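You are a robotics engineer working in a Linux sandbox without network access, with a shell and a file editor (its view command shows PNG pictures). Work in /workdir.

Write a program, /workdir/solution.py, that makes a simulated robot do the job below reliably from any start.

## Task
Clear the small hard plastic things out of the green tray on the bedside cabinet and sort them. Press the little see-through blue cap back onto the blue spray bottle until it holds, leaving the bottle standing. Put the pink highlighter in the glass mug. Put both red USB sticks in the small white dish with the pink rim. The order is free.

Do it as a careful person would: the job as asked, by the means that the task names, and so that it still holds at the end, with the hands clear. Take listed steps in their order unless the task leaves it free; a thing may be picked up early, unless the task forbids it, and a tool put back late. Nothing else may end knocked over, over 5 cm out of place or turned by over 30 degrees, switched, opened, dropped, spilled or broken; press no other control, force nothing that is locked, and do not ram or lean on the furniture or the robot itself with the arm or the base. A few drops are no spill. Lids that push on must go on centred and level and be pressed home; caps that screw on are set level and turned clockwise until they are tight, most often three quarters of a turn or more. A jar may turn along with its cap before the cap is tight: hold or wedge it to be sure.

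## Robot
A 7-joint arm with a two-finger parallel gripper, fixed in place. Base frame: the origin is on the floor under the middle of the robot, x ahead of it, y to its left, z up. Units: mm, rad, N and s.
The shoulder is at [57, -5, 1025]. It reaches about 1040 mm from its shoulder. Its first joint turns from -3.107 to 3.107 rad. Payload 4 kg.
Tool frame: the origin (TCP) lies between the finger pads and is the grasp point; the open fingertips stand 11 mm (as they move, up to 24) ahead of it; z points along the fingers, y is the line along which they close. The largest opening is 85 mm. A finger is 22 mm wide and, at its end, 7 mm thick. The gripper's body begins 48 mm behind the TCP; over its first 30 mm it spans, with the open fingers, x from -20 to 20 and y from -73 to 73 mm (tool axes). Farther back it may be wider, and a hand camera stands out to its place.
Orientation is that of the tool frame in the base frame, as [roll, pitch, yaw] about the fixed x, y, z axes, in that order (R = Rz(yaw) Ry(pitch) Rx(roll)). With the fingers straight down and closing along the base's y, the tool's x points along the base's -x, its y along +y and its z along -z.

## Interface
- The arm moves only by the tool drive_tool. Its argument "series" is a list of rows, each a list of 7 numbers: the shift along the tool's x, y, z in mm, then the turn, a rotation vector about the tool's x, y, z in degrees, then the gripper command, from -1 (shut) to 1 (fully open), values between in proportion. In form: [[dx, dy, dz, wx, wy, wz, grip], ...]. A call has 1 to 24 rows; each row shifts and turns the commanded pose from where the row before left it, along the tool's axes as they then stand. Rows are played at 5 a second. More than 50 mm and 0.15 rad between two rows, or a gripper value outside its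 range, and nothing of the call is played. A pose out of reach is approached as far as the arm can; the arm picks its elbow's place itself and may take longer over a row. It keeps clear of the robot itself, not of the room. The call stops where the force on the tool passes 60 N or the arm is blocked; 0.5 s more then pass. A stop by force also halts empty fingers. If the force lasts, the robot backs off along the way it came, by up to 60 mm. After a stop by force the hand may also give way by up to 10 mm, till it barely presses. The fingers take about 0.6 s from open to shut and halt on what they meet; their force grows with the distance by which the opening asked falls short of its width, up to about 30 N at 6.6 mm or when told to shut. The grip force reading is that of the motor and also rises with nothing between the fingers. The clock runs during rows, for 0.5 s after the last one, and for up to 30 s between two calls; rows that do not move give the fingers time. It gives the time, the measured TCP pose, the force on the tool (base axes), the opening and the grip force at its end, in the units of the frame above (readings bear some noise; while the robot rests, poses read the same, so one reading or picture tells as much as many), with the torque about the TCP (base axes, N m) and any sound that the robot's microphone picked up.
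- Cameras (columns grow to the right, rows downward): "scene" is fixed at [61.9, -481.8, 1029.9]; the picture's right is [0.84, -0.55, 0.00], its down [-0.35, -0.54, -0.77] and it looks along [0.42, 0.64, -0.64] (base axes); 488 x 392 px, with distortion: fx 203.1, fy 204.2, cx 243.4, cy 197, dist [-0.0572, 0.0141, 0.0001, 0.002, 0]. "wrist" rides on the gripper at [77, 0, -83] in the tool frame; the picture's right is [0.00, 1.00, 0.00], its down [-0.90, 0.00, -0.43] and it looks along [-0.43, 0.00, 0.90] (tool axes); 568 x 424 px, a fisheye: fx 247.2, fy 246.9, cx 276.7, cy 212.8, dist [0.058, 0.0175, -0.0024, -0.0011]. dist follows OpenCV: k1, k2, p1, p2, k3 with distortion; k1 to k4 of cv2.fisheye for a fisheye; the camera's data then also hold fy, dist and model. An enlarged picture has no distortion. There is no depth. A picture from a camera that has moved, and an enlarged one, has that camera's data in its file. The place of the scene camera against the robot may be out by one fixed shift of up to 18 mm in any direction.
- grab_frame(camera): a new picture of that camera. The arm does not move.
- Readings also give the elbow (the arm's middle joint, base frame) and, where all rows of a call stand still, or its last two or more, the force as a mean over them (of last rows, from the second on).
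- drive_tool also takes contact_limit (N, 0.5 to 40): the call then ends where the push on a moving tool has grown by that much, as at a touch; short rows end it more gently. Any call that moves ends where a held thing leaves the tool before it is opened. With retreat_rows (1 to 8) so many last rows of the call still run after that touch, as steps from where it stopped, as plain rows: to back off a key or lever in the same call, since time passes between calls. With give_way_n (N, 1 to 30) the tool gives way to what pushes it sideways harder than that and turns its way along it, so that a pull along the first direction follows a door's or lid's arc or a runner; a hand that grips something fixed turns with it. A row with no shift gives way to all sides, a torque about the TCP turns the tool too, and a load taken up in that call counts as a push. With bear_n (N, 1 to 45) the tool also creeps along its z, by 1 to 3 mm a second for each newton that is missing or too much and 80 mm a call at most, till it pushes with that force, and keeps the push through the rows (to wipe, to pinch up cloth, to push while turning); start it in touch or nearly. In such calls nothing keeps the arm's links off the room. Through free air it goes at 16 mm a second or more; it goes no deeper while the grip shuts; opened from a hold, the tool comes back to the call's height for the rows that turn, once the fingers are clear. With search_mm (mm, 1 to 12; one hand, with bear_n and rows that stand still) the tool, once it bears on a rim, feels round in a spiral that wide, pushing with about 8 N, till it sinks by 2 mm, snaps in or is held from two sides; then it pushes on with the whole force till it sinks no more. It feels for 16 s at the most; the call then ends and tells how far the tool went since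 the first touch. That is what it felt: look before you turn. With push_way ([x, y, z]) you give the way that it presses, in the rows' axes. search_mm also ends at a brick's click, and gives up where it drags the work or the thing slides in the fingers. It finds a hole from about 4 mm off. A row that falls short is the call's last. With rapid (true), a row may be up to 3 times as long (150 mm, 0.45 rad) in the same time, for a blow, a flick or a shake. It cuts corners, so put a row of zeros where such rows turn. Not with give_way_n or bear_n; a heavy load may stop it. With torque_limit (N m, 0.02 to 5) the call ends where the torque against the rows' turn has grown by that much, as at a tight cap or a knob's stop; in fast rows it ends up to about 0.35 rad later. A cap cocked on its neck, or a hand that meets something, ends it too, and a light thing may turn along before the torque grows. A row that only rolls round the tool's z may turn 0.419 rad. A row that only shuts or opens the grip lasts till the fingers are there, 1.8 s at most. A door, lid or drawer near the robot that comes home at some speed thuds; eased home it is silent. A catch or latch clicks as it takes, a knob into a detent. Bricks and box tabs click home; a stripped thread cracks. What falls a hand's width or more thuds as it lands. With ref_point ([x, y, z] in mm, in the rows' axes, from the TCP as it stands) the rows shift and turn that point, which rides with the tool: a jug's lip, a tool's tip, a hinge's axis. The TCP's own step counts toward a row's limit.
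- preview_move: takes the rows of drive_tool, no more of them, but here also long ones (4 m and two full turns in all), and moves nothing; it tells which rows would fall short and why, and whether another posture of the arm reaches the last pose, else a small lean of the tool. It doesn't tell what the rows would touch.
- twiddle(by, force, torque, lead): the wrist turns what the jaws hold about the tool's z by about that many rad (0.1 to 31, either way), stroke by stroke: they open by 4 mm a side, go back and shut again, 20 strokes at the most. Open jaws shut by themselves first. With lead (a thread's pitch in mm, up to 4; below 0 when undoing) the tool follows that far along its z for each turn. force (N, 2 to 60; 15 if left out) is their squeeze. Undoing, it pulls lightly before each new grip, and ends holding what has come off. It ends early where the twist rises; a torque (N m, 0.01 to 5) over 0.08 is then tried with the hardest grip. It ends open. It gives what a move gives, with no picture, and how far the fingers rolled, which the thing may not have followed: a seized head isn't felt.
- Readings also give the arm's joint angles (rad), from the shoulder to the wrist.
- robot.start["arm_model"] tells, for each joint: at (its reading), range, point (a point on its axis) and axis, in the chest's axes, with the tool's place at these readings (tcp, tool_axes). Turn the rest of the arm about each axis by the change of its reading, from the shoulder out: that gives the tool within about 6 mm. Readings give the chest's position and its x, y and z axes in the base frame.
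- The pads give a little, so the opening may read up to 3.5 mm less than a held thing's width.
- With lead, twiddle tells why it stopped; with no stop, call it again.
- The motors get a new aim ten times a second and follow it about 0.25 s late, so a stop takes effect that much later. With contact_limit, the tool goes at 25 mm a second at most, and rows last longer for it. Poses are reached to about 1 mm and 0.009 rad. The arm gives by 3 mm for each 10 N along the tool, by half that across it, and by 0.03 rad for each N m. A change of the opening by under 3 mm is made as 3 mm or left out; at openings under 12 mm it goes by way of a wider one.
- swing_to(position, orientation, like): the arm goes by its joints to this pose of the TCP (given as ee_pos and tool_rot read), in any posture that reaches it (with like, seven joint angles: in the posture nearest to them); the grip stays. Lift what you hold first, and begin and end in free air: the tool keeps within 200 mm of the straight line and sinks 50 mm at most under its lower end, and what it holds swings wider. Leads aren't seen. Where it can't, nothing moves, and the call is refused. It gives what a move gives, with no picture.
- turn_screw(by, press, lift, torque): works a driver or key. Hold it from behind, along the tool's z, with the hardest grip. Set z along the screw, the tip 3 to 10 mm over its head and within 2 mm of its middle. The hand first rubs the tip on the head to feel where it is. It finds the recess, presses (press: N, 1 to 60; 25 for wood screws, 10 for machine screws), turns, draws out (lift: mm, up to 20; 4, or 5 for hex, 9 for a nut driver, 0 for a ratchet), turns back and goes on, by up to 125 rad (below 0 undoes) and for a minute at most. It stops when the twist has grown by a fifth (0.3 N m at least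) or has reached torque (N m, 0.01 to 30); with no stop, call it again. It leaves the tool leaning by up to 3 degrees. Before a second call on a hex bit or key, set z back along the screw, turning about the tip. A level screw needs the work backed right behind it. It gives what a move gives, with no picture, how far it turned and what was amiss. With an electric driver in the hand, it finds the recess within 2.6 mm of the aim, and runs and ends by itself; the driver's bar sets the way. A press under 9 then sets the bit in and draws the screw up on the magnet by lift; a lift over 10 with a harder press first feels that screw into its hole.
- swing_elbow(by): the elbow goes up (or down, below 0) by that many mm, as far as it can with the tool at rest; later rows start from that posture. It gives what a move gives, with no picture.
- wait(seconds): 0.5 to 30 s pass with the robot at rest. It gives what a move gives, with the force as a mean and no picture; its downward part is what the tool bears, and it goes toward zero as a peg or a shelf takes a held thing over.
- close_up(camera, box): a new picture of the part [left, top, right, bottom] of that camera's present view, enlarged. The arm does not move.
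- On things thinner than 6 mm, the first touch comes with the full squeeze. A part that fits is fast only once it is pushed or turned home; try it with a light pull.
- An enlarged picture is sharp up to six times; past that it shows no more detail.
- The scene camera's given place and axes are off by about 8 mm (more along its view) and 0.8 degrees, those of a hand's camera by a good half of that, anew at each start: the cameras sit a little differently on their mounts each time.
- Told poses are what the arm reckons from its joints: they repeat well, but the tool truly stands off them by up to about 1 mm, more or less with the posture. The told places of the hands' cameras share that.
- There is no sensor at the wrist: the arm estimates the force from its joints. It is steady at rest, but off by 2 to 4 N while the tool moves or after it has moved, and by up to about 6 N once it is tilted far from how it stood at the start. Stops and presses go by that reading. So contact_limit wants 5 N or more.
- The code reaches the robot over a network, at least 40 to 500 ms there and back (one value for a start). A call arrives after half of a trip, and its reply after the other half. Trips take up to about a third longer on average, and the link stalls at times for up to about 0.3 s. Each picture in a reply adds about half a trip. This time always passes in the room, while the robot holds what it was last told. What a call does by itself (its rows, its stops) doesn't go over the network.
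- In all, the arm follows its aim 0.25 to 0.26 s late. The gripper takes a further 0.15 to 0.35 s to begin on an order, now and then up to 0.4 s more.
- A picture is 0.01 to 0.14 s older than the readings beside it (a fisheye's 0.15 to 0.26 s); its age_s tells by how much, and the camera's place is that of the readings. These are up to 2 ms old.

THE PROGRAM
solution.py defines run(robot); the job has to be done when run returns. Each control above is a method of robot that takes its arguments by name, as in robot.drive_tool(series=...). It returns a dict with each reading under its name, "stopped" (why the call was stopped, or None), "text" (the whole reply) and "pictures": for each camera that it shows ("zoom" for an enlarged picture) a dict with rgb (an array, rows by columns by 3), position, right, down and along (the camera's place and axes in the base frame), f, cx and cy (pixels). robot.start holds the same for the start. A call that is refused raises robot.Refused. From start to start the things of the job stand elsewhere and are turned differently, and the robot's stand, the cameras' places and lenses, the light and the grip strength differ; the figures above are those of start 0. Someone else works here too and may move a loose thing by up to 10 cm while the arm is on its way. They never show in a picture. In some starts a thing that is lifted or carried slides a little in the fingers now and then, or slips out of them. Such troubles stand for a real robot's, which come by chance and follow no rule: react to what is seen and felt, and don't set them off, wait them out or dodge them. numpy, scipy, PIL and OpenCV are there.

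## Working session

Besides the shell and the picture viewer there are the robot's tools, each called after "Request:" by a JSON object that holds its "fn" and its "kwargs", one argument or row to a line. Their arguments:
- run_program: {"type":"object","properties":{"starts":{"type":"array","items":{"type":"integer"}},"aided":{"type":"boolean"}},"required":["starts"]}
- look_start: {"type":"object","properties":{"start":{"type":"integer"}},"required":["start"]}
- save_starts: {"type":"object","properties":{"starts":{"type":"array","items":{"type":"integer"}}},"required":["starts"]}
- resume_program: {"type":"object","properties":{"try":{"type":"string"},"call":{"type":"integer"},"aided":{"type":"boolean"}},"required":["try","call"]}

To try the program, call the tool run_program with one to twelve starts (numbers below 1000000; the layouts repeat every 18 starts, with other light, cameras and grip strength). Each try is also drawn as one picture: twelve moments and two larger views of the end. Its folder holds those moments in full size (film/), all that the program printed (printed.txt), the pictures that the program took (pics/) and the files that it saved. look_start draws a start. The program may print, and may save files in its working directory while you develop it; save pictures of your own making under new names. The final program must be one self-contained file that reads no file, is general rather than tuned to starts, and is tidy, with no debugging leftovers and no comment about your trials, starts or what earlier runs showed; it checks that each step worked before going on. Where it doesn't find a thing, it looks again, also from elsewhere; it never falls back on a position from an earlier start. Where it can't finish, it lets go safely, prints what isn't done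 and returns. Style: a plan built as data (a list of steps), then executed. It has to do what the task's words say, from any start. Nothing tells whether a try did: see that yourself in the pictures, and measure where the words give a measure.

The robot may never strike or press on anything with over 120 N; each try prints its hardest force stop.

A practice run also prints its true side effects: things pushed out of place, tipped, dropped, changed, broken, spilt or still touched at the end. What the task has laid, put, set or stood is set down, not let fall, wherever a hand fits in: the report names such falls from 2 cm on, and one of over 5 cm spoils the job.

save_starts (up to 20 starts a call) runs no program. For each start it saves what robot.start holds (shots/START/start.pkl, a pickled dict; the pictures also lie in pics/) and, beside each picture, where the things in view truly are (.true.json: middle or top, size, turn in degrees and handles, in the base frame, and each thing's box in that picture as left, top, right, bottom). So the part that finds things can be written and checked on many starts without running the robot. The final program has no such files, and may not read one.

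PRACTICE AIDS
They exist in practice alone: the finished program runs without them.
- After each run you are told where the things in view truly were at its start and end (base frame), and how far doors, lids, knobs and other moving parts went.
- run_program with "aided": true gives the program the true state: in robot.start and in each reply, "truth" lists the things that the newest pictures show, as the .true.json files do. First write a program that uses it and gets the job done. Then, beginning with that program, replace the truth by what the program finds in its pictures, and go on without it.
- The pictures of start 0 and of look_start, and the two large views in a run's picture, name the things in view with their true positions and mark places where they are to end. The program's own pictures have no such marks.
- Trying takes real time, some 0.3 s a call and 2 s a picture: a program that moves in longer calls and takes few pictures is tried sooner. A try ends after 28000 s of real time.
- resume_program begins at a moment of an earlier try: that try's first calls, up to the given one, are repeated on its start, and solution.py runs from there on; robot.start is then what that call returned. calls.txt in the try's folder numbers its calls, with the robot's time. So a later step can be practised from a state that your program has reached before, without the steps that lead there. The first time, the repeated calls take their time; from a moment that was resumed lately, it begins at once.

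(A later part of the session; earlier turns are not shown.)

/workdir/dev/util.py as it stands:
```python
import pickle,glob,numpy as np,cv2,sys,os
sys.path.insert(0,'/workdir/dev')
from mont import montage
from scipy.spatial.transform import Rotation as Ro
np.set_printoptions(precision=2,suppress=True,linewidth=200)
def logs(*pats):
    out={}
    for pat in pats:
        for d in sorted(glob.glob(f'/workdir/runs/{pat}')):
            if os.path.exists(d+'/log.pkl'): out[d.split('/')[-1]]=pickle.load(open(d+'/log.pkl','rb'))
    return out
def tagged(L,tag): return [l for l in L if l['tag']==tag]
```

```bash
cd /workdir; cat src/d_things.py src/e_scene.py
```

```text
# ---------------------------------------------------------------- the things

FAR, NEAR = (8, 4, 2.5, 2), (6, 3, 1.5, 1, 0.8)          # edge searches in a survey and in a close look


class Kind:
    """What a thing looks like (its hue and convex parts) and what room it takes (rods with a radius)."""

    def __init__(self, name, hue, contrast, parts, rods, slack):
        self.name, self.hue, self.contrast, self.slack = name, hue, contrast, slack
        self.points, self.outlines, self.rods = np.vstack(parts), [silhouette(*parts)], np.array(rods, float)
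        self.middle = (self.points.min(axis=0) + self.points.max(axis=0)) / 2
        self.radius = norm(self.points - self.middle).max()

    def fit(self, views, guesses, reaches, slack=None, **options):
        """The best of the fits that start from these guesses."""
        sights = list(product(views, self.outlines))
        fits = [fit(sights, self.hue, self.contrast, guess, slack or self.slack, reaches, **options)
                for guess in guesses]
        return max(fits, key=lambda found: found.support)

    def fit_roughly(self, views, guess, slack):
        """A lenient fit of the silhouette alone, for pictures from afar."""
        return fit(list(product(views, self.outlines[:1])), self.hue, self.contrast, guess, slack, FAR + (5,))

    def support(self, views, pose):
        """How well the outline at this very pose is borne out by the worst of these views."""
        return min(self.fit([view], [pose], (1.5,), (0,) * 6).support for view in views)

    def balls(self):
        """The room it takes, as balls (x, y, z, radius)."""
        return np.vstack([np.linspace(rod[[0, 1, 2, 6]], rod[3:], 7) for rod in self.rods])


def chain(points, radius):
    return [(*start, *end, radius) for start, end in zip(points, points[1:])]


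def rounded(length, width, corner, height):
    """A closed loop round a level rectangle with round corners."""
    loop = [arc(corner, height, 90 * k, 90 * k + 90, 4) + (x * (length / 2 - corner), y * (width / 2 - corner), 0)
            for k, (x, y) in enumerate(((1, 1), (-1, 1), (-1, -1), (1, -1)))]
    return np.vstack(loop + [loop[0][:1]])


def cap_arcs(view, pose):
    """Outline function: the part of the cap's rim that shows through it, and the edge of its top."""
    eye = pose.inverse() @ view.camera.p
    near = heading(eye)
    inner = near + 180 * (eye[2] > 0)
    lines = [(arc(11.85, 0, inner - 65, inner + 65, 30), -arc(1, 0, inner - 65, inner + 65, 30))]
    if eye[2] > 50:
        lines.append((arc(9.55, 26.6, near - 75, near + 75, 20), -arc(1, 0, near - 75, near + 75, 20)))
    return curves(*lines)(view, pose)


# Lying things have their length along x and their origin in the middle (of the red part, for a stick,
# whose plug is toward +x). Round things have their axis along z and their origin at the foot.
COLLAR_TOP, SEAT, STEP_TOP, BUTTON_TOP = 163, 163.4, 167, 185
MUG_FLOOR, MUG_RIM, DISH_FLOOR, TRAY_FLOOR = 8, 88, 8, 4
STANDING = (6, 6, 1, 0, 0, 0)

PEN = Kind("highlighter", "red", 0.1,
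           [lathe((8, -53.8), (8.6, 14), (8.6, 52), (7.7, 58), (5.8, 60.5)) @ turn(90 * Y).T],
           [(-53, 0, 0, 53, 0, 0, 8.7)], (6, 6, 5, 0, 8, 6))
STICK = Kind("USB stick", "red", 0.15,
             [np.vstack([rounded(44.1 - 2 * cut, 17.9 - 2 * cut, 3.7 - cut, side * height)
                         for cut, height in ((0, 1.8), (0.7, 3.6), (2.5, 4.3)) for side in (1, -1)])],
             [(-18, y, 0, 32, y, 0, 4.5) for y in (-4.5, 4.5)], (6, 6, 5, 4, 4, 8))
CAP = Kind("cap", "blue", 0.04, [lathe((11.7, 0), (11.1, 23.8), (9.85, 26.35))],
           [(0, 0, 7, 0, 0, 19, 12.5)], (6, 6, 5, 0, 0, 0))
CAP.outlines.append(cap_arcs)
BOTTLE = Kind("spray bottle", "blue", 0.15,
              [lathe((20.2, 0), (20.2, 127), (11.3, 144.5)), lathe((13, 144.5), (13, 162.5), (12.45, COLLAR_TOP)),
               lathe((8.3, COLLAR_TOP), (8.3, STEP_TOP)),
               lathe((7.3, 172.1), (7.3, 183.8), (6.95, 184.65), (6.1, BUTTON_TOP))],
              [(0, 0, 15, 0, 0, 120, 21), (0, 0, 140, 0, 0, 178, 14)], STANDING)
MUG = Kind("mug", "yellow", 0.015, [lathe((31.5, 0), (35.5, 4), (38.7, MUG_RIM))],
           [rod for height in (12, 36, 60, 85) for rod in chain(arc(37, height, count=13), 3)], STANDING)
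DISH = Kind("dish", "yellow", 0.03, [lathe((55.6, 22), (55.6, 23))],
            chain(arc(54, 21.5, count=17), 2.5) + chain(arc(43, 12, count=17), 2.5), STANDING)
TRAY = Kind("tray", "green", 0.05, [np.vstack([rounded(201, 141, 16, 25), rounded(198, 138, 14, 1)])],
            chain(rounded(196, 136, 14, 22.5), 2.5) + chain(rounded(192, 132, 14, 12), 3), (6, 6, 0, 0, 0, 4))

Thing = namedtuple("Thing", "kind pose")


def reddish(view):
    return (view.map("red") > 0.25) & (view.map("violet") > -0.2) & (view.map("light") > 0.06)


def pink(view):
    return reddish(view) & (view.map("violet") > 0.1 * view.map("red"))


def red(view):
    return reddish(view) & ~pink(view) & (view.map("red") > 0.45)


def blue(view):
    return (view.map("blue") > 0.22) & (view.map("light") > 0.08)


def tidy(mask, drop, bridge=1):
    """The mask without specks up to `drop` wide and with gaps up to `bridge` wide closed."""
    mask = cv2.morphologyEx(mask.astype(np.uint8), cv2.MORPH_OPEN, np.ones((drop, drop), np.uint8))
    return cv2.morphologyEx(mask, cv2.MORPH_CLOSE, np.ones((bridge, bridge), np.uint8))


def triangulate(views, masks):
    """The point in space on which the masks are centred, or None."""
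    if min(mask.sum() for mask in masks) < 25:
        return None
    rays = [view.ray(np.argwhere(mask).mean(axis=0)[::-1]) for view, mask in zip(views, masks)]
    across = [np.eye(3) - np.outer(ray, ray) for ray in rays]
    point = np.linalg.lstsq(sum(across), sum(a @ view.camera.p for a, view in zip(across, views)), rcond=None)[0]
    return point if max(norm(a @ (point - view.camera.p)) for a, view in zip(across, views)) < 12 else None


def together_then_singly(views):
    """All views, then each by itself, for a thing that may be hidden in one of them."""
    return [views] + [[view] for view in views if len(views) > 1]


Patch = namedtuple("Patch", "pose length width area")


class Grid:
    """Evenly spaced spots on a level plane, onto which pictures are laid."""

    def __init__(self, pose, length, width, spacing):
        x, y = np.meshgrid(np.arange(-length / 2, length / 2, spacing), np.arange(-width / 2, width / 2, spacing))
        self.spots, self.spacing = pose @ np.dstack([x, y, 0 * x]), spacing

    def lay(self, view, mask):
        pixels = view.project(self.spots)
        return map_coordinates(mask.astype(np.float32), [pixels[..., 1], pixels[..., 0]], order=1) > 0.5

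    def patches(self, mask, smallest):
        """The rectangles round the mask's connected patches, the largest first."""
        count, labels, stats, _ = cv2.connectedComponentsWithStats(mask)
        found = []
        for label in range(1, count):
            area = stats[label, cv2.CC_STAT_AREA] * self.spacing ** 2
            if area > smallest:
                spots = self.spots[labels == label]
                middle, (length, width), angle = cv2.minAreaRect(spots[:, :2].astype(np.float32))
                pose = Pose((*middle, spots[0, 2]), turn((angle + 90 * (width > length)) * Z))
                found.append(Patch(pose, max(length, width), min(length, width), area))
        return sorted(found, key=lambda patch: -patch.area)


def find_round(kind, views, spots):
    """Try the outline of an upright round thing on all spots, and measure it on the best one."""
    heights, radii = kind.points[:, 2], norm(kind.points[:, :2])
    widest = radii > 0.85 * radii.max()
    low, high = heights[widest].min(), heights[widest].max()
    foot, rim = radii[heights == low].max(), radii[heights == high].max()
    sides = [np.linspace((0, side * foot, low), (0, side * rim, high), 8) for side in (1, -1) if high - low > 20]
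    edge = np.vstack([arc(foot, low, -80, 80, 9), arc(rim, high, 100, 260, 9)] + sides)
    score = np.zeros(len(spots))
    for view in views:
        ahead = unit(flat(view.camera.p - spots))[:, None]
        outward = edge[:, :1] * ahead + edge[:, 1:2] * np.cross(Z, ahead)
        inside, outside = (view.sample(kind.hue, view.project(spots[:, None] + edge * Z + outward + gap * unit(outward)))
                           for gap in (-5, 5))
        score += np.clip(np.nan_to_num(inside - outside) / (3 * kind.contrast), -1, 1).mean(axis=1) / len(views)
    found = kind.fit_roughly(views, Pose(spots[score.argmax()]), STANDING)
    return Thing(kind, found.pose) if score.max() > 0.4 and found.support > 0.5 else None


def with_plug_ahead(pose, views):
    """A stick's pose, turned so that its x axis points to the end beyond which the plug shows."""
    def stands_out(candidate):
        def tone(y):
            spots = candidate @ np.array(list(product((26, 29, 32), (y - 3, y, y + 3), [0])))
            return np.array([np.nanmean(view.sample(hue, view.project(spots), 0))
                             for view in views for hue in ("light", "lilac", "yellow")])
        return min(norm(tone(0) - tone(13)), norm(tone(0) - tone(-13)))
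    return max((pose, pose @ Pose(axes=turn(180 * Z))), key=stands_out)


def cap_height(bottle, views):
    """How high up the bottle at this pose the rim of a cap is, going by the cap's top; None if there is no cap."""
    far = heading(bottle.p - views[0].camera.p)
    span = far - 70, far + 70, 30
    edge = curves((arc(10.6, 25.3, *span), arc(1, 0, *span)))
    found = fit(list(product(views, [edge])), CAP.hue, CAP.contrast, bottle + STEP_TOP * Z, (0, 0, 6, 0, 0, 0), FAR[1:])
    return found.pose.p[2] - bottle.p[2] if found.support > 0.5 else None


def measure(thing, views):
    """The thing as close views show it, however it lies, or None if it isn't there in all of them."""
    kind, pose = thing
    if kind is PEN:
        lies = [turn(flip * Z) @ turn(slope * Y) for flip in (0, 180) for slope in (0, -10, 10)]
        found = kind.fit(views, [pose @ Pose(axes=lie) for lie in lies], NEAR)
    elif kind is STICK:
        lies = [turn(slope * Y) @ turn(roll * X) for roll in (0, 90) for slope in (0, -20, 20)]
        found = kind.fit(views, [pose @ Pose(axes=lie) for lie in lies], NEAR)
    elif kind is CAP:
        lies = [np.eye(3), turn(180 * X)] + [turn(yaw * Z) @ turn(90 * Y) for yaw in range(0, 360, 30)]
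        guesses = [Pose(pose @ kind.middle - lie @ kind.middle, lie) for lie in lies]
        found = kind.fit(views, guesses[:1], NEAR)
        if found.support < 0.75:
            fallen = kind.fit(views, guesses[1:], NEAR, (6, 6, 6, 8, 8, 0), pivot=kind.middle)
            found = max(found, fallen, key=lambda one: one.support)
    else:
        guesses = [pose] + [pose + 12 * level(bearing) for bearing in range(0, 360, 60)]
        found = kind.fit(views, guesses, NEAR if kind is BOTTLE else FAR)
    if kind.support(views, found.pose) < (0.6 if kind is BOTTLE else 0.3):
        return None
    return Thing(kind, with_plug_ahead(found.pose, views) if kind is STICK else found.pose)


# ---------------------------------------------------------------- the scene

class Scene:
    """The cabinet's top and what was last seen on it. The top's y axis points to the wall."""

    def __init__(self, top, length, width):
        self.top, self.length, self.width = top, length, width
        self.things = []
        self.pen_in_mug, self.sticks_in_dish, self.cap_on_bottle = False, 0, False

    @classmethod
    def around(cls, spot, views):
        """Find the lilac top on which this spot lies. The wall is behind its farther long side."""
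        grid = Grid(Pose(spot), 1200, 1200, 3)
        seen = np.zeros(grid.spots.shape[:2], bool)
        for view in views:
            light = view.map("light")
            lilac = (view.map("lilac") > 0.07) & (view.map("blue") < 0.22) & (view.map("red") < 0.15)
            if lilac.any():
                seen |= grid.lay(view, lilac & (light > 0.6 * np.percentile(light[lilac], 80)))
        patches = grid.patches(tidy(seen, 3, 5), 30000)
        if not patches:
            return None
        top, length, width, _ = patches[0]
        return cls(top if top.R[:, 1] @ top.p > 0 else top @ Pose(axes=turn(180 * Z)), length, width)

    @property
    def front(self):
        """The heading that leads away from the wall."""
        return heading(-self.top.R[:, 1])

    def grid(self, height, margin, spacing):
        return Grid(self.top + height * Z, self.length + 2 * margin, self.width + 2 * margin, spacing)

    def all(self, kind):
        return [thing for thing in self.things if thing.kind is kind]

    def free(self, kind):
        """The things of this kind, but for those that have been put away in the dish."""
        return [thing for thing in self.all(kind) if kind is not STICK or not self.in_dish(thing.pose.p)]

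    def in_dish(self, point):
        return any(norm(flat(point - dish.pose.p)) < 45 for dish in self.all(DISH))

    def replace(self, old, new=None):
        self.things = [thing for thing in self.things if thing is not old] + [new] * (new is not None)

    def find_standing(self, kind, views):
        spots = self.grid(0, 0, 4).spots.reshape(-1, 3)
        for other in self.things:
            if kind is MUG and other.kind in (DISH, BOTTLE):
                spots = spots[norm(flat(spots - other.pose.p)) > 50]
        return next(filter(None, (find_round(kind, some, spots) for some in together_then_singly(views))), None)

    def find_tray(self, views):
        grid = self.grid(12, -5, 2)
        green = np.all([grid.lay(view, view.map("green") > 0.06) for view in views], axis=0)
        for patch in grid.patches(tidy(green, 3, 9), 9000)[:2]:
            found = TRAY.fit(views, [patch.pose + -12 * Z], (14,) + FAR)
            if found.support > 0.4:
                return Thing(TRAY, found.pose)
        return None

    def read(self, views):
        """Take stock of everything from pictures of the whole top."""
        tray, self.things = next(iter(self.all(TRAY)), None), []
        for kind in (BOTTLE, DISH, MUG):
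            self.replace(None, self.find_standing(kind, views))
        if self.things and not tray:
            self.top.p[2] = np.median([thing.pose.p[2] for thing in self.things])
        self.things = [Thing(kind, Pose(flat(pose.p) + self.top.p[2] * Z)) for kind, pose in self.things]
        self.replace(None, self.find_tray(views) or tray)
        self.pen_in_mug = any(self.holds_pen(mug, views) for mug in self.all(MUG))
        self.sticks_in_dish = 0
        for view in views:
            sticks = self.patches(view, red(view), 3, 5, 180)
            pens = [] if self.pen_in_mug else self.patches(view, pink(view), 5, 11, 700)[:1]
            caps = [] if self.cap_on_bottle else self.patches(view, blue(view), 7, 5, 220)
            for kind, patches in ((STICK, sticks), (PEN, pens), (CAP, caps)):
                for patch in patches:
                    self.note(kind, patch, views)
            areas = [patch.area for patch in sticks if self.in_dish(patch.pose.p)]
            self.sticks_in_dish = max(self.sticks_in_dish, sum(1 + (area > 1100) for area in areas))

    def patches(self, view, mask, drop, bridge, smallest):
        """Where a picture's mask, less the bottle, falls on the top or in the dish."""
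        for bottle in self.all(BOTTLE):
            mask = mask & ~view.covers(bottle.pose @ lathe((24, 0), (24, 130), (15, 197)), 2)
        grid, reach = self.grid(12, 25, 1), (self.length / 2, self.width / 2)
        return [patch for patch in grid.patches(tidy(grid.lay(view, mask), drop, bridge), smallest)
                if np.all(abs(self.top.inverse() @ patch.pose.p)[:2] < reach) or self.in_dish(patch.pose.p)]

    def note(self, kind, patch, views):
        """Add a loose thing where a patch of its colour was seen, if its outline is there too."""
        known = [norm(flat(thing.pose @ kind.middle - patch.pose.p)) < 14 for thing in self.all(kind)]
        if any(known) or patch.length > 5 * kind.radius:
            return
        floor = DISH_FLOOR if self.in_dish(patch.pose.p) else TRAY_FLOOR
        guess = patch.pose + (floor - 12 - kind.points[:, 2].min()) * Z
        for some in together_then_singly(views):
            found = kind.fit_roughly(some, guess, (6, 6, 0, 0, 0, 8))
            if found.support > 0.6:
                self.replace(None, Thing(kind, found.pose))
                return

    @staticmethod
    def holds_pen(mug, views):
        room = mug.pose @ lathe((36, 0), (40, MUG_RIM), (65, 135))
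        middle = triangulate(views, [tidy(pink(view), 2) & view.covers(room) for view in views])
        return middle is not None and norm(flat(middle - mug.pose.p)) < 45 and 35 < middle[2] - mug.pose.p[2] < 115

    def clearance(self, balls, poses, ignoring=None):
        """The least gap between these balls, at any of these tool poses, and what is known to be there:
        the wall, the bed beside the cabinet's far end, the top (which fingertips may near), the things."""
        centres = np.vstack([pose @ balls[:, :3] for pose in poses])
        radii = np.tile(balls[:, 3], len(poses))
        x, y, z = (self.top.inverse() @ centres).T
        far_end = np.sign(self.top.R[:, 0] @ self.top.p)
        gaps = [self.width / 2 + 18 - y, self.length / 2 + 35 - far_end * x, np.where(radii >= 13, z - 5, np.inf)]
        for thing in self.things:
            if thing is not ignoring:
                rods = thing.kind.rods
                if thing.kind is MUG and self.pen_in_mug:
                    rods = np.vstack([rods, chain(arc(42, 112, count=13), 12)])
                start, along = thing.pose @ rods[:, :3], (rods[:, 3:6] - rods[:, :3]) @ thing.pose.R.T
                offsets = centres[:, None] - start
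                share = np.clip(np.sum(offsets * along, axis=2) / np.sum(along ** 2, axis=1), 0, 1)
                gaps.append(np.min(norm(offsets - share[..., None] * along) - rods[:, 6], axis=1))
        return np.min(np.array(gaps) - radii)
```

```bash
cd /workdir; cat src/f_arm.py src/g_worker.py
```

```text
# ---------------------------------------------------------------- the arm

class Arm:
    """Moves, grips and takes pictures. `held` is the thing in the fingers, posed in the tool frame."""

    def __init__(self, robot):
        self.robot, self.reply = robot, robot.start
        self.opening, self.held = FULLY_OPEN, None
        self.mount, self.white = CAMERA, (1, 1, 1)
        self.told_mount, self.looks = CAMERA, 0
        self.lens = robot.start["pictures"]["wrist"]
        model = robot.start["arm_model"]
        shoulder, elbow, wrist = np.array(model["point"])[1::2]
        self.shoulder = robot.start["chest position"] + shoulder
        self.span = norm(elbow - shoulder) + norm(wrist - elbow)
        self.hand_length = norm(model["tcp"] - wrist)

    @property
    def pose(self):
        return Pose(self.reply["ee_pos"], Rotation.from_euler("xyz", self.reply["tool_rot"]).as_matrix())

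    @property
    def width(self):
        return self.reply["gripper_width"]

    def winding(self, pose):
        """How far the last joint is turned from its stop at this pose: 0 to 360."""
        return (heading(pose.R[:, 1]) - 90 - heading(pose @ (-self.hand_length * Z))) % 360

    def reaches(self, pose):
        wrist = pose @ (-self.hand_length * Z)
        return 300 < norm(wrist - self.shoulder) < self.span - 12 and 16 < self.winding(pose) < 335

    def play(self, steps, **options):
        rows = [[*map(float, step), 2 * self.opening / FULLY_OPEN - 1] for step in steps]
        for first in range(0, len(rows), 24):
            self.reply = self.robot.drive_tool(series=rows[first:first + 24], **options)
            if self.reply["stopped"]:
                break
        if self.held and "left the tool" in str(self.reply["stopped"]):
            self.reply = self.robot.wait(seconds=1)
        if self.held and self.width < 5:
            name, self.held = self.held.kind.name, None
            raise Setback(f"the {name} slipped out of the fingers")

    def rest(self, rows=2, **options):
        self.play(np.zeros((rows, 6)), **options)

    def steps(self, goals, pace):
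        """Rows that lead through the goals, easing in and out of each leg."""
        poses = [self.pose]
        for goal in goals:
            start = poses[-1]
            count = int(np.ceil(1.5 * max(norm(goal.p - start.p) / pace, norm(start.turn_to(goal)) / 8, 1e-6)))
            poses += [start.toward(goal, s * s * (3 - 2 * s)) for s in np.arange(1, count + 1) / count]
        return [np.append(a.inverse() @ b.p, a.turn_to(b)) for a, b in zip(poses, poses[1:])]

    def move(self, *goals, within=1.5, pace=45):
        """Move through free air and come to rest at the last goal."""
        goal = goals[-1]
        for _ in range(4):
            self.play(self.steps(goals, pace) + [np.zeros(6)] * 2)
            miss, askew = norm(goal.p - self.pose.p), norm(self.pose.turn_to(goal))
            if self.reply["stopped"] or miss > 25 or (miss < within and askew < 0.5 + within / 2):
                break
            goals = [goal]
        if miss > 4 or askew > 4:
            raise Setback("the arm did not get where it was sent")

    def touch(self, goal, force, pace=6):
        """Move gently toward the goal. Tells whether something was touched on the way."""
        self.play(self.steps([goal], pace) + [np.zeros(6)], contact_limit=force)
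        return bool(self.reply["stopped"])

    def swing(self, goal):
        """Go by the joints, into a posture with the elbow up."""
        like = [np.radians(heading(goal.p)), 0.6, 0, 1.9, 0, 0.6, np.radians(self.winding(goal) - 180)]
        angles = Rotation.from_matrix(goal.R).as_euler("xyz")
        self.reply = self.robot.swing_to(position=goal.p.tolist(), orientation=angles.tolist(), like=like)
        self.rest()

    def open(self, opening):
        self.held = None
        if opening != self.opening:
            self.opening = opening
            self.rest()

    def picture(self, point, radius):
        """An enlarged wrist picture of the ball of this radius round this point."""
        local = (self.pose @ self.mount).inverse() @ point
        angle = np.arctan2(norm(local[:2]), local[2])
        centre = (self.lens["cx"], self.lens["cy"]) + self.lens["f"] * angle * unit(local[:2])
        half = int(np.clip(self.lens["f"] * np.arctan(radius / norm(local)), 47, 205))
        x, y = np.clip(centre, half, np.array(self.lens["rgb"].shape[1::-1]) - half - 1).astype(int).tolist()
        return self.robot.close_up(camera="wrist", box=[x - half, y - half, x + half, y + half])["pictures"]["zoom"]

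    def look(self, point, radius):
        """A view of that ball. The tool's pose is taken from the picture's data, which are the steadier."""
        picture = self.picture(point, radius)
        told = Pose(picture["position"], np.column_stack([picture[axis] for axis in ("right", "down", "along")]))
        self.looks += 1
        self.told_mount = self.told_mount.toward(self.pose.inverse() @ told, 1 / self.looks)
        return View(picture, told @ self.told_mount.inverse(), self.mount, self.white)

    def look_down(self):
        """A picture of all that lies under the hand."""
        return self.look(self.pose @ (-20, 0, 300), 380)

    def calibrate(self):
        """Measure the camera's mount and colour cast. Tells whether the gripper showed well enough."""
        self.open(0)
        shut = self.picture(self.pose @ (11, 0, 3), 32)
        self.open(FULLY_OPEN)
        mount = measure_mount(self.picture(self.pose @ (11, 0, -15), 58), shut)
        if mount.support > 0.7:
            self.mount, self.white = mount.pose, measure_white(shut, mount.pose)
        return mount.support > 0.7


# ---------------------------------------------------------------- looking and lining up

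Way = namedtuple("Way", "cost pose opening")        # a tool pose for working on a thing; low cost is best

# How a thing is come at: the height from which it is measured, the height and radius of the part looked
# at, the sideways offsets of the two looks, and the room that the hand should have there.
Approach = namedtuple("Approach", "hover height radius sides room")
APPROACHES = {
    PEN: Approach(65, 0, 85, (45, 0), 5),
    STICK: Approach(65, 0, 50, (45, 0), 5),
    CAP: Approach(65, 13, 42, (45, 0), 5),
    MUG: Approach(100, 55, 90, (45, 0), 12),
    DISH: Approach(38, 22, 80, (30, 0), 3),
    BOTTLE: Approach(44, 165, 36, (25, -25), 15),
    TRAY: Approach(45, 12, 140, (45, 0), 8),
}
OVERVIEW = 320


class Worker:
    """The arm together with what it knows of the scene."""

    def __init__(self, robot):
        self.arm, self.scene = Arm(robot), None

    def find_cabinet(self):
        """Look round for the red and pink things, then from above them for the top that they are on."""
        arm, calibrated = self.arm, False
        for bearing in (0, 25, -25, 50, -50):
            axes = downward(bearing + 212, -12)
            ahead, aside = level(bearing), level(bearing + 90)
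            station = Pose(arm.shoulder + 380 * ahead - 200 * Z, axes)
            arm.swing(station + -60 * aside)
            calibrated = calibrated or arm.calibrate()
            views = []
            for side in (-60, 60):
                arm.move(station + side * aside)
                views.append(arm.look_down())
            spot = triangulate(views, [tidy(reddish(view), 2) for view in views])
            if spot is None or not 400 < norm(spot - arm.shoulder) < 1100:
                continue
            spot, views = spot - 11 * Z, []
            for side in (0, 120):
                arm.move(Pose(spot + OVERVIEW * Z - 60 * ahead + side * aside, axes))
                calibrated = calibrated or arm.calibrate()
                views.append(arm.look_down())
            self.scene = Scene.around(spot, views)
            if self.scene and calibrated:
                return
        raise Setback("the cabinet with the things on it is not to be seen")

    def survey(self, enough):
        """Look over the whole top, and again from other places till `enough(scene)` holds."""
        arm, scene = self.arm, self.scene
        for places in (((60, 10), (-60, 10)), ((-140, 50), (120, 50)), ((110, -70), (-110, -70))):
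            stations = [Pose(scene.top @ (x, y, OVERVIEW), downward(scene.front + 5, -10)) for x, y in places]
            if not all(map(arm.reaches, stations)):
                continue
            views = []
            for station in sorted(stations, key=lambda pose: norm(pose.p - arm.pose.p)):
                self.travel(station)
                if not arm.held:
                    arm.open(FULLY_OPEN)
                views.append(arm.look(scene.top @ (0, 20, 30), 0.72 * scene.length))
            scene.read(views)
            if not (enough(scene) or scene.all(CAP) or scene.cap_on_bottle or arm.held):
                self.look_for_cap_on_bottle()
            if enough(scene):
                return

    def look_for_cap_on_bottle(self):
        """See whether the cap is down on its seat, or only rests on the bottle and so is still loose."""
        def ways(bottle):
            return [Way(abs(swing) / 20, Pose(bottle.pose @ (0, 0, BUTTON_TOP + 12), axes), FULLY_OPEN)
                    for swing in range(-90, 180, 10) for axes in [downward(self.scene.front + swing, -15)]]

        if not self.scene.all(BOTTLE):
            return
        bottle, way = self.choose(BOTTLE, ways)
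        bottle, views = self.inspect(bottle, way.pose)
        height = bottle and cap_height(bottle.pose, views)
        if height and abs(height - SEAT) < 1.2:
            self.scene.cap_on_bottle = True
        elif height and height > SEAT:
            self.scene.replace(None, Thing(CAP, bottle.pose + height * Z))

    def balls(self, opening=None):
        """The room that the hand takes with what it holds."""
        hand, held = hand_balls(opening or self.arm.width), self.arm.held
        if not held:
            return hand
        load = held.kind.balls()
        return np.vstack([hand, np.column_stack([held.pose @ load[:, :3], load[:, 3]])])

    def travel(self, goal):
        """Rise, cross as low as is clear, and come down to the goal."""
        arm, scene, here, balls = self.arm, self.scene, self.arm.pose, self.balls()
        wound = arm.winding(goal) - arm.winding(here)
        lowest = max(here.p[2], goal.p[2])
        for height in np.arange(lowest, max(scene.top.p[2] + OVERVIEW, lowest + 1), 30):
            route = [pose + (height - pose.p[2]) * Z for pose in (here, goal)]
            room = np.clip(scene.clearance(balls, route) - 2, 4, 15)
            if abs(wound) > 130:
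                yaw = heading(here.R[:, 1]) + 90 + wound / 2
                route.insert(1, Pose((route[0].p + route[1].p) / 2, downward(yaw, 0)))
            poses = [a.toward(b, share) for a, b in zip(route, route[1:]) for share in np.linspace(0, 1, 25)]
            if scene.clearance(balls, poses) > room:
                break
        arm.move(*route, goal)

    def choose(self, kind, ways, near=None):
        """The best thing of this kind and way to it that the arm can come down to without touching."""
        def extra(way):
            return min(norm(near.turn_to(way.pose)) / 6 + norm(near.p - way.pose.p) / 10, 3) if near else 0

        hover, room = APPROACHES[kind].hover, APPROACHES[kind].room
        options = [(way.cost + extra(way), thing, way) for thing in self.scene.free(kind) for way in ways(thing)]
        best, least = None, np.inf
        for cost, thing, way in sorted(options, key=lambda option: option[0]):
            descent = [way.pose + share * hover * Z for share in (0, 0.1, 0.22, 0.4, 0.62, 1)]
            if cost < least and self.arm.reaches(descent[0]) and self.arm.reaches(descent[-1]):
                gap = self.scene.clearance(self.balls(way.opening), descent, None if kind in (MUG, TRAY) else thing)
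                cost += 10 * max(1 - gap / room, 0)
                if gap > -1.5 and cost < least:
                    best, least = (thing, way), cost
        if best is None:
            raise Setback(f"there is no room for the hand at the {kind.name}" if options
                          else f"the {kind.name} is not to be seen")
        return best

    def inspect(self, thing, goal):
        """Measure a thing from two places above the goal, and note where it is now."""
        arm, (hover, height, radius, sides, _) = self.arm, APPROACHES[thing.kind]
        station = goal + hover * Z

        def merit(across):
            aside = station + sides[0] * across
            room = self.scene.clearance(self.balls(), [aside])
            return arm.reaches(aside), min(room, 20), across @ (arm.pose.p - station.p)

        across, views = max(station.R[:, 1], -station.R[:, 1], key=merit), []
        for side in sides:
            self.travel(station + side * across)
            views.append(arm.look(thing.pose @ (height * Z), radius))
        seen = measure(thing, views)
        self.scene.replace(thing, seen)
        return seen, views

    def line_up(self, kind, ways):
        """Go above the best of the `ways(thing)` to a thing of this kind, and measure the thing and
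        the hold from there, till the choice stands. Gives the thing and the way."""
        seen = goal = None
        for _ in range(6):
            if not self.scene.free(kind):
                self.survey(lambda scene: scene.free(kind))
            thing, way = self.choose(kind, ways, near=goal)
            if thing is seen and norm(way.pose.p - goal.p) < 18 and norm(goal.turn_to(way.pose)) < 10:
                return thing, way
            goal = way.pose
            if not self.arm.held:
                self.arm.open(way.opening)
            seen, _ = self.inspect(thing, goal)
            if self.arm.held:
                self.check_hold()
            if not seen:
                self.survey(lambda scene: scene.free(kind))
        raise Setback(f"the hand could not be lined up with the {kind.name}")

    def check_hold(self):
        """Measure how the held thing lies in the fingers; it may have slid or swung."""
        arm, (kind, before) = self.arm, self.arm.held
        view = arm.look(arm.pose @ (before @ kind.middle), kind.radius + 15)
        pads = Pose((0, 0, TIP - 7))
        slack, reaches = ((4, 4, 4, 6, 6, 0), NEAR + (0.5,)) if kind is CAP else ((6, 3, 0.5, 6, 6, 6), NEAR)
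        pivot = before.inverse() @ pads.p
        found = kind.fit([view], [view.tool @ before], reaches[1:], slack, pivot=pivot)
        if found.support < 0.6:
            guesses = [view.tool @ (pads @ Pose(axes=turn(swing * Y)) @ pads.inverse() @ before + slide * Z)
                       for swing in (0, -10, 10, -22, 22, -36, 36, -50) for slide in (0, 5, 10)]
            found = kind.fit([view], guesses, reaches, slack, pivot=pivot)
        if found.support < 0.3:
            arm.rest()
            raise Setback(f"the {kind.name} cannot be made out in the fingers")
        arm.held = Thing(kind, view.tool.inverse() @ found.pose)
```

```bash
cd /workdir; cat src/h_skills.py; cat dev/hook.py dev/build.sh dev/lib.py; ls runs
```

```text
# ---------------------------------------------------------------- taking and putting

GRIP_WIDTHS = {PEN: (12, 19), STICK: (6.5, 21), CAP: (20, 25.5)}


def slant(axis):
    """How far a direction in the tool frame leans from the fingers' way toward the camera's side."""
    return np.degrees(np.arctan2(axis[0], axis[2]))


def fingertips(opening):
    return box((-11, -opening / 2 - 6, TIP), (11, opening / 2 + 6, TIP))


def grasp(cost, point, depth, yaw, tilt, opening, lean=0):
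    """The way that has the fingertips on both sides of the point, and this far down past it."""
    axes = turn(lean * level(yaw)) @ downward(yaw, tilt)
    lowest = (fingertips(opening) @ axes.T)[:, 2].min()
    return Way(cost, Pose(point - flat(TIP * axes[:, 2]) - (depth + lowest) * Z, axes), opening)


def pen_grasps(pen, front):
    """Near one end and from aslant, so that the other end can be made to point down."""
    for end, shift, tilt, lean, gap in product((1, -1), (33, 27, 39, 20), (35, 28, 42), (0, -8, 8), (14, 8)):
        along = end * pen.R[:, 0]
        cost = (end < 0) + abs(shift - 33) / 6 + abs(tilt - 35) / 7 + abs(lean) / 2 + (14 - gap) / 4
        yield grasp(cost, pen.p - shift * along, 6.5, heading(along), tilt, 17 + gap, lean)


def stick_grasps(stick, front):
    """Across the red part, whether it lies flat or on its edge."""
    width, depth = (17, 3) if abs(stick.R[2, 2]) > 0.7 else (9, 6)
    for end, shift, tilt, lean, gap in product((1, -1), (3, -3, 9, -9), (12, 22, 2, -12, 32), (0, -8, 8), (14, 8)):
        cost = (end < 0) + abs(shift - 3) / 6 + abs(tilt - 12) / 7 + abs(lean) / 2 + (14 - gap) / 4
        yield grasp(cost, stick @ (shift * X), depth, heading(end * stick.R[:, 0]), tilt, width + gap, lean)


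def cap_grasps(cap, front):
    """From above if it stands. If it has fallen over, from so far aslant that it can be given a quarter turn."""
    middle, mouth = cap @ CAP.middle, -cap.R[:, 2]
    if abs(mouth[2]) > 0.7:
        tilts, depth = ((-15, -24), 7.7) if mouth[2] < 0 else ((45, -45), 10)
        for swing, tilt, opening in product(range(-180, 180, 15), tilts, (44, 33)):
            cost = abs(swing) / 30 + (tilt != tilts[0]) * 2 + (44 - opening) / 6
            yield grasp(cost, middle, depth, front + swing, tilt, opening)
        return
    for end, tilt, opening in product((1, -1), (45, 0, -20, 20), (40, 32)):
        cost = (tilt != 45) * 15 + abs(tilt) / 20 + (40 - opening) / 6
        yield grasp(cost, middle + 2 * mouth, 8.5, heading(end * mouth), end * tilt, opening)


def pick(worker, kind):
    """Take up the loose thing of this kind that is easiest to get at, and see how it is held."""
    arm, grasps = worker.arm, {PEN: pen_grasps, STICK: stick_grasps, CAP: cap_grasps}[kind]
    thing, way = worker.line_up(kind, lambda thing: grasps(thing.pose, worker.scene.front))
    arm.open(way.opening)
    arm.move(way.pose + 30 * Z, within=0.8)
    if arm.touch(way.pose, 8):
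        if arm.pose.p[2] > way.pose.p[2] + 4:
            raise Setback(f"the fingers met something above the {kind.name}")
        arm.move(arm.pose + 1.5 * Z, within=3)
    arm.open(0)
    if not GRIP_WIDTHS[kind][0] < arm.width < GRIP_WIDTHS[kind][1]:
        arm.open(way.opening)
        raise Setback(f"the fingers did not close on the {kind.name}")
    worker.scene.replace(thing)
    in_tool = arm.pose.inverse() @ thing.pose
    arm.held = Thing(kind, in_tool + -(in_tool @ kind.middle)[1] * Y)
    arm.move(arm.pose + 45 * Z, within=3, pace=20)
    worker.check_hold()


def resting(arm, spot, axes):
    """The tool pose with these axes that has the held thing centred on the spot and just down on it."""
    kind, pose = arm.held
    balls = kind.balls()
    centres = pose @ balls[:, :3] @ axes.T
    points = np.vstack([pose @ kind.points, fingertips(0)]) @ axes.T
    lowest = min(points[:, 2].min(), centres[:, 2].min() - 4)
    return Pose(spot - flat(centres.mean(axis=0)) - lowest * Z, axes)


def lower(arm, way, hover, early):
    """Come down till the held thing touches, and let go, unless the touch is more than `early` too high."""
    arm.move(way.pose + max(arm.pose.p[2] - way.pose.p[2], hover) * Z, way.pose + hover * Z)
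    arm.touch(way.pose + -8 * Z, 5, pace=6)
    if arm.pose.p[2] > way.pose.p[2] + early:
        arm.move(way.pose + hover * Z, within=3)
        raise Setback(f"the {arm.held.kind.name} met something on its way down")
    arm.open(way.opening)


def stand_in_mug(worker):
    """Lower the held highlighter into the mug till it touches the bottom, and let it lean."""
    arm = worker.arm

    def ways(mug):
        pen = arm.held.pose
        along = pen.R[:, 0] * np.sign(pen.R[:, 0] @ (pen.p - TIP * Z))
        for swing in range(-90, 180, 15):
            axes = downward(worker.scene.front + swing, np.clip(15 - slant(along), -45, 0))
            bottom = mug.pose.p + MUG_FLOOR * Z + 40 * flat(axes @ along)
            yield Way(abs(swing) / 30, Pose(bottom - axes @ (pen.p + 60 * along), axes), 30)

    lower(arm, worker.line_up(MUG, ways)[1], APPROACHES[MUG].hover, early=20)
    arm.move(arm.pose + (20 * Z - 70 * arm.pose.R[:, 2]), within=3)


def lay_in_dish(worker):
    """Set the held USB stick down in the dish, to one side, which leaves room for the other."""
    arm = worker.arm

    def ways(dish):
        along = arm.held.pose.R[:, 0]
        tilt = np.clip(90 - slant(along * np.sign(along[0])), -20, 35)
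        for swing, side in product(range(-180, 180, 15), (15, -15, 19, -19, 24, -24, 30, -30)):
            axes = downward(heading(arm.pose.R[:, 1]) + 90 + swing, tilt)
            spot = dish.pose.p + DISH_FLOOR * Z + side * axes[:, 1]
            yield Way(abs(swing) / 45 + abs(side) / 2, resting(arm, spot, axes), arm.width + 7)

    lower(arm, worker.line_up(DISH, ways)[1], 22, early=14)
    arm.move(arm.pose + 70 * Z, within=3)


def set_down(worker):
    """Set the held thing on a free part of the tray; the cap upright, if the wrist can turn that far,
    or else on its side with its closed end toward the robot, from where it can be turned further."""
    arm, (kind, pose) = worker.arm, worker.arm.held
    axis = -pose.R[:, 2] if kind is CAP else pose.R[:, 0]

    def ways(tray):
        for lie, yaw, x, y in product((0, 90, -90), range(0, 360, 15), (0, -50, 50), (0, -35, 35)):
            tilt = wrapped(lie - slant(axis))
            if abs(tilt) < 55 and (lie or kind is CAP):
                axes = downward(yaw, np.clip(tilt, -48, 48))
                cost = abs(wrapped(yaw - heading(arm.pose.R[:, 1]) - 90)) / 90 + (abs(x) + abs(y)) / 30
                if lie and kind is CAP:
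                    cost += 20 - 8 * (axes @ axis) @ unit(flat(tray.pose.p))
                yield Way(cost, resting(arm, tray.pose @ (x, y, TRAY_FLOOR), axes), arm.width + 12)

    _, way = worker.choose(TRAY, ways)
    worker.travel(way.pose + APPROACHES[TRAY].hover * Z)
    lower(arm, way, 25, early=15)
    arm.move(arm.pose + 60 * Z, within=3)


def press_on_bottle(worker):
    """Centre the held cap over the spray button, lower it onto its seat and press till it snaps."""
    arm = worker.arm

    def ways(bottle):
        for swing in range(-90, 180, 10):
            axes = downward(worker.scene.front + swing, -slant(-arm.held.pose.R[:, 2]))
            yield Way(abs(swing) / 20, Pose(bottle.pose.p + COLLAR_TOP * Z - axes @ arm.held.pose.p, axes), 40)

    def rim_at(height):
        return way.pose + (height - COLLAR_TOP) * Z

    if not -5 < slant(-arm.held.pose.R[:, 2]) < 33:
        set_down(worker)
        return
    bottle, way = worker.line_up(BOTTLE, ways)
    arm.move(rim_at(BUTTON_TOP + 12), rim_at(BUTTON_TOP + 3), within=0.6)
    if arm.touch(rim_at(STEP_TOP + 3), 5, pace=1.5):
        arm.move(rim_at(BUTTON_TOP + 15), pace=8)
        raise Setback("the cap did not pass over the spray button")
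    for offset in [0 * X] * 2 + [0.8 * level(bearing) for bearing in (0, 180, 60, 240, 120, 300)]:
        arm.move(rim_at(STEP_TOP + 1.5) + offset, within=0.5, pace=4)
        arm.touch(rim_at(COLLAR_TOP - 4) + offset, 9, pace=1.5)
        if "snap" not in arm.reply["text"]:
            arm.rest(8, bear_n=12, push_way=(arm.pose.R.T @ -Z).tolist())
        snapped = "snap" in arm.reply["text"]
        arm.move(rim_at(SEAT + 2 if snapped else STEP_TOP + 4), within=4, pace=4)
        if snapped:
            break
    else:
        arm.touch(rim_at(SEAT), 5, pace=1.5)
    arm.open(way.opening)
    arm.move(arm.pose + 50 * Z, within=3)


def withdraw(worker):
    """After a setback: put back what is held and lift the hand clear."""
    arm = worker.arm
    if arm.held:
        try:
            set_down(worker)
        except Setback as trouble:
            print(f"Setback: {trouble}.")
    if arm.held:
        arm.touch(arm.pose + (worker.scene.top.p[2] - arm.pose.p[2]) * Z, 5)
        arm.open(arm.width + 12)
    arm.move(arm.pose + max(worker.scene.top.p[2] + 130 - arm.pose.p[2], 40) * Z, within=3)


# ---------------------------------------------------------------- the plan

Step = namedtuple("Step", "goal take place put done")

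PLAN = [
    Step("the highlighter is in the mug", PEN, MUG, stand_in_mug,
         lambda scene: scene.pen_in_mug),
    Step("one USB stick is in the dish", STICK, DISH, lay_in_dish,
         lambda scene: scene.sticks_in_dish >= 1),
    Step("both USB sticks are in the dish", STICK, DISH, lay_in_dish,
         lambda scene: scene.sticks_in_dish >= 2 and not scene.free(STICK)),
    Step("the cap is fast on the standing bottle", CAP, BOTTLE, press_on_bottle,
         lambda scene: scene.cap_on_bottle and scene.all(BOTTLE)),
]
ROUNDS, TRIES = 3, 4


def carry_out(step, worker):
    """Try a step till a fresh survey shows it done, or the tries are used up."""
    def ready(scene):
        return step.done(scene) or (scene.free(step.take) and scene.all(step.place))

    if not ready(worker.scene):
        worker.survey(ready)
    for _ in range(TRIES):
        if step.done(worker.scene) or not ready(worker.scene):
            return
        try:
            pick(worker, step.take)
            step.put(worker)
        except Setback as trouble:
            print(f"Setback: {trouble}.")
            withdraw(worker)
        worker.survey(ready)


def run(robot):
    worker = Worker(robot)
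    try:
        worker.find_cabinet()
        for step in PLAN * ROUNDS:
            carry_out(step, worker)
    except (Setback, robot.Refused) as trouble:
        print(f"Stopped: {trouble}.")
    left = [step.goal for step in PLAN if not (worker.scene and step.done(worker.scene))]
    print("Not achieved: " + "; ".join(left) + "." if left else "All done.")


# ======== development recorder (not part of the final program)
import pickle as _pk, traceback as _tb
np.set_printoptions(precision=1, suppress=True, linewidth=200)
_LOG = []; _ST = {'truth': {}, 'robot': None}
_NM = {'highlighter': 'highlighter', 'USB stick': 'usb stick', 'cap': 'spray cap', 'spray bottle': 'blue spray bottle', 'mug': 'glass mug', 'dish': 'trinket dish', 'tray': 'small tray'}
def _terr(kind, pose):
    ts = [t for t in _ST['truth'] or [] if t['name'] == _NM[kind.name]]
    if not ts: return None
    c = pose @ {'highlighter': (0, 0, 0), 'USB stick': (7, 0, 0), 'cap': (0, 0, 13), 'spray bottle': (0, 0, 83.5), 'mug': (0, 0, 44), 'dish': (0, 0, 12), 'tray': (0, 0, 12.5)}[kind.name]
    return min((c + k * pose.R[:, 0] - np.array(t['centre']) + (19.5 * level(t['yaw']) if kind is MUG else 0) for t in ts for k in ((0, -14) if kind is STICK else (0,))), key=norm)
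def _note(*a):
    line = ' '.join(str(x) for x in a); _LOG.append(dict(tag='note', text=line)); _F.write(f"[{_ST.get('n',0)}] {line}\n"); _F.flush()
class _Rec:
    def __init__(s, r): s.r = r; s.start = r.start; s.Refused = r.Refused; s.last = r.start
    def __getattr__(s, name):
        f = getattr(s.r, name)
        def g(**kw):
            out = f(**kw); _ST['n'] = _ST.get('n', 0) + 1
            if name == 'close_up':
                _ST['truth'] = out.get('truth')
                _LOG.append(dict(tag='pic', n=_ST['n'], pic=out['pictures']['zoom'], truth=out.get('truth'), r={k: v for k, v in s.last.items() if k != 'pictures'}, stack=[fr.name for fr in _tb.extract_stack()][-7:-1]))
            else:
                s.last = out; _LOG.append(dict(tag='move', n=_ST['n'], name=name, kw=kw, r={k: v for k, v in out.items() if k != 'pictures'}))
                heard = [l for l in out['text'].split('\n') if l.startswith('heard')]
                if out['stopped'] or heard or 'bear_n' in kw: _note('   ', name, {k: v for k, v in kw.items() if k in ('contact_limit', 'bear_n')}, str(out['stopped'])[:45], heard, np.array(out['ee_pos']), np.array(out['wrist_force']), out['gripper_width'])
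            return out
        return g
def _wrap(cls, name, after):
    old = getattr(cls, name)
    def new(self, *a, **k):
        try: out = old(self, *a, **k)
        except Setback as e:
            _note('SETBACK in', name, e); raise
        after(self, a, out); return out
    setattr(cls, name, new)
_wrap(Arm, 'calibrate', lambda s, a, o: (_note('mount', o, (CAMERA.inverse() @ s.mount).p), _LOG.append(dict(tag='mount', p=s.mount.p, R=s.mount.R, white=s.white))))
_wrap(Scene, 'read', lambda s, a, o: _note('read top %.1f' % s.top.p[2], s.pen_in_mug, s.sticks_in_dish, *[f"{t.kind.name[:4]}{_terr(t.kind, t.pose) if _ST['truth'] else t.pose.p}" for t in s.things]))
_wrap(Worker, 'inspect', lambda s, a, o: _note('inspect', a[0].kind.name, o[0] and (o[0].pose.p, _terr(*o[0]), 'yaw %.1f' % heading(o[0].pose.R[:, 0]), o[0].pose.R[2].round(2).tolist(), ['%.2f' % o[0].kind.support([v], o[0].pose) for v in o[1]])))
_wrap(Worker, 'check_hold', lambda s, a, o: _note('hold', s.arm.held.kind.name, s.arm.held.pose.p, 'slant %.1f' % slant(-s.arm.held.pose.R[:, 2] if s.arm.held.kind is CAP else s.arm.held.pose.R[:, 0]), _terr(s.arm.held.kind, s.arm.pose @ s.arm.held.pose), s.arm.width))
_wrap(Worker, 'choose', lambda s, a, o: _note('choose', a[0].name, o[1].pose.p, 'yaw %.0f tilt %.0f' % (heading(o[1].pose.R[:, 1]) + 90, np.degrees(np.arcsin(o[1].pose.R[2, 0]))), 'open %.0f' % o[1].opening, 'gap %.1f' % s.scene.clearance(s.balls(o[1].opening), [o[1].pose], o[0])))
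_wrap(Worker, 'look_for_cap_on_bottle', lambda s, a, o: _note('cap on bottle', s.scene.cap_on_bottle, [t.pose.p for t in s.scene.all(CAP)]))
_wrap(Arm, 'move', lambda s, a, o: None)
_run = run
def run(robot):
    global _F
    _F = open('notes.txt', 'w')
    try: _run(_Rec(robot))
    finally: _pk.dump(_LOG, open('log.pkl', 'wb'))
#!/bin/bash
cd /workdir; cat src/*.py > /tmp/final.py; python3 -c "exec(open('/tmp/final.py').read())" || exit 1
if [ "$1" = final ]; then cp /tmp/final.py solution.py; else cat /tmp/final.py dev/hook.py > solution.py; fi; wc -l solution.py
import sys,glob
sys.path.insert(0,'/workdir/dev')
from util import *
exec(''.join(open(f).read() for f in sorted(glob.glob('/workdir/src/*.py'))))
def calib_log(L):
    if tagged(L,'fing85'): o,c=tagged(L,'fing85')[0]['pic'],tagged(L,'fing0')[0]['pic']
    else: o,c=[l['pic'] for l in tagged(L,'fing')]
    m=measure_mount(o,c); return m,measure_white(c,m.pose)
def draw(view,items,gamma=0.7):
    im=np.clip(255*(view.rgb/255.)**gamma,0,255).astype(np.uint8).copy()
    for outline,pose in items:
        pts,n=outline(view,pose)
        for u in view.project(pose@pts): cv2.circle(im,tuple(np.rint(u*8).astype(int)),8,(255,255,0),-1,cv2.LINE_AA,3)
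    return im
def load_all(*pats):
    out={}
    for k,L in logs(*pats).items():
        f=f'/tmp/cal_{k}.pkl'
        if not os.path.exists(f):
            m,w=calib_log(L); pickle.dump((m.pose.p,m.pose.R,m.support,w),open(f,'wb'))
        p,R,s,w=pickle.load(open(f,'rb'))
        for l in L: l['view']=View(l['pic'],Pose(p,R),w); l['T']={t['name']:t for t in l['truth'] or []}
        out[k]=L
    return out
def run_views(d):
    L=pickle.load(open(f'/workdir/runs/{d}/log.pkl','rb')); m=tagged(L,'mount')[-1]; V={}; tm=CAMERA; k=0
    for l in tagged(L,'pic'):
        p=l['pic']; told=Pose(p['position'],np.column_stack([p[a] for a in ('right','down','along')]))
        T=Pose(l['r']['ee_pos'],Rotation.from_euler('xyz',l['r']['tool_rot']).as_matrix()); k+=1
        tm=tm.toward(T.inverse()@told,1/k)
        V[l['n']]=View(p,told@tm.inverse(),Pose(m['p'],m['R']),m['white']); V[l['n']].truth=l['truth']; V[l['n']].why=[s for s in l['stack'] if s not in ('look','picture','new','g','look_down')][-1]
    return L,V
def run_scene(V):
    vs=[v for v in V.values() if v.why=='find_cabinet'][-4:]
    spot=triangulate(vs[:2],[tidy(reddish(v),2) for v in vs[:2]])
    return Scene.around(spot-11*Z,vs[2:])
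002_start7
003_start7
004_start7
005_start7
006_start7
007_start7
008_start0
008_start4
008_start7
009_start0
009_start8
010_start1
010_start10
010_start11
010_start12
010_start17
010_start2
010_start3
010_start4
010_start5
010_start6
010_start7
010_start9
011_start10
011_start12
011_start17
011_start2
011_start4
011_start5
011_start7
011_start8
012_start0
013_start3
013_start6
013_start7
013_start9
014_start1
014_start10
014_start11
014_start12
014_start17
014_start6
```

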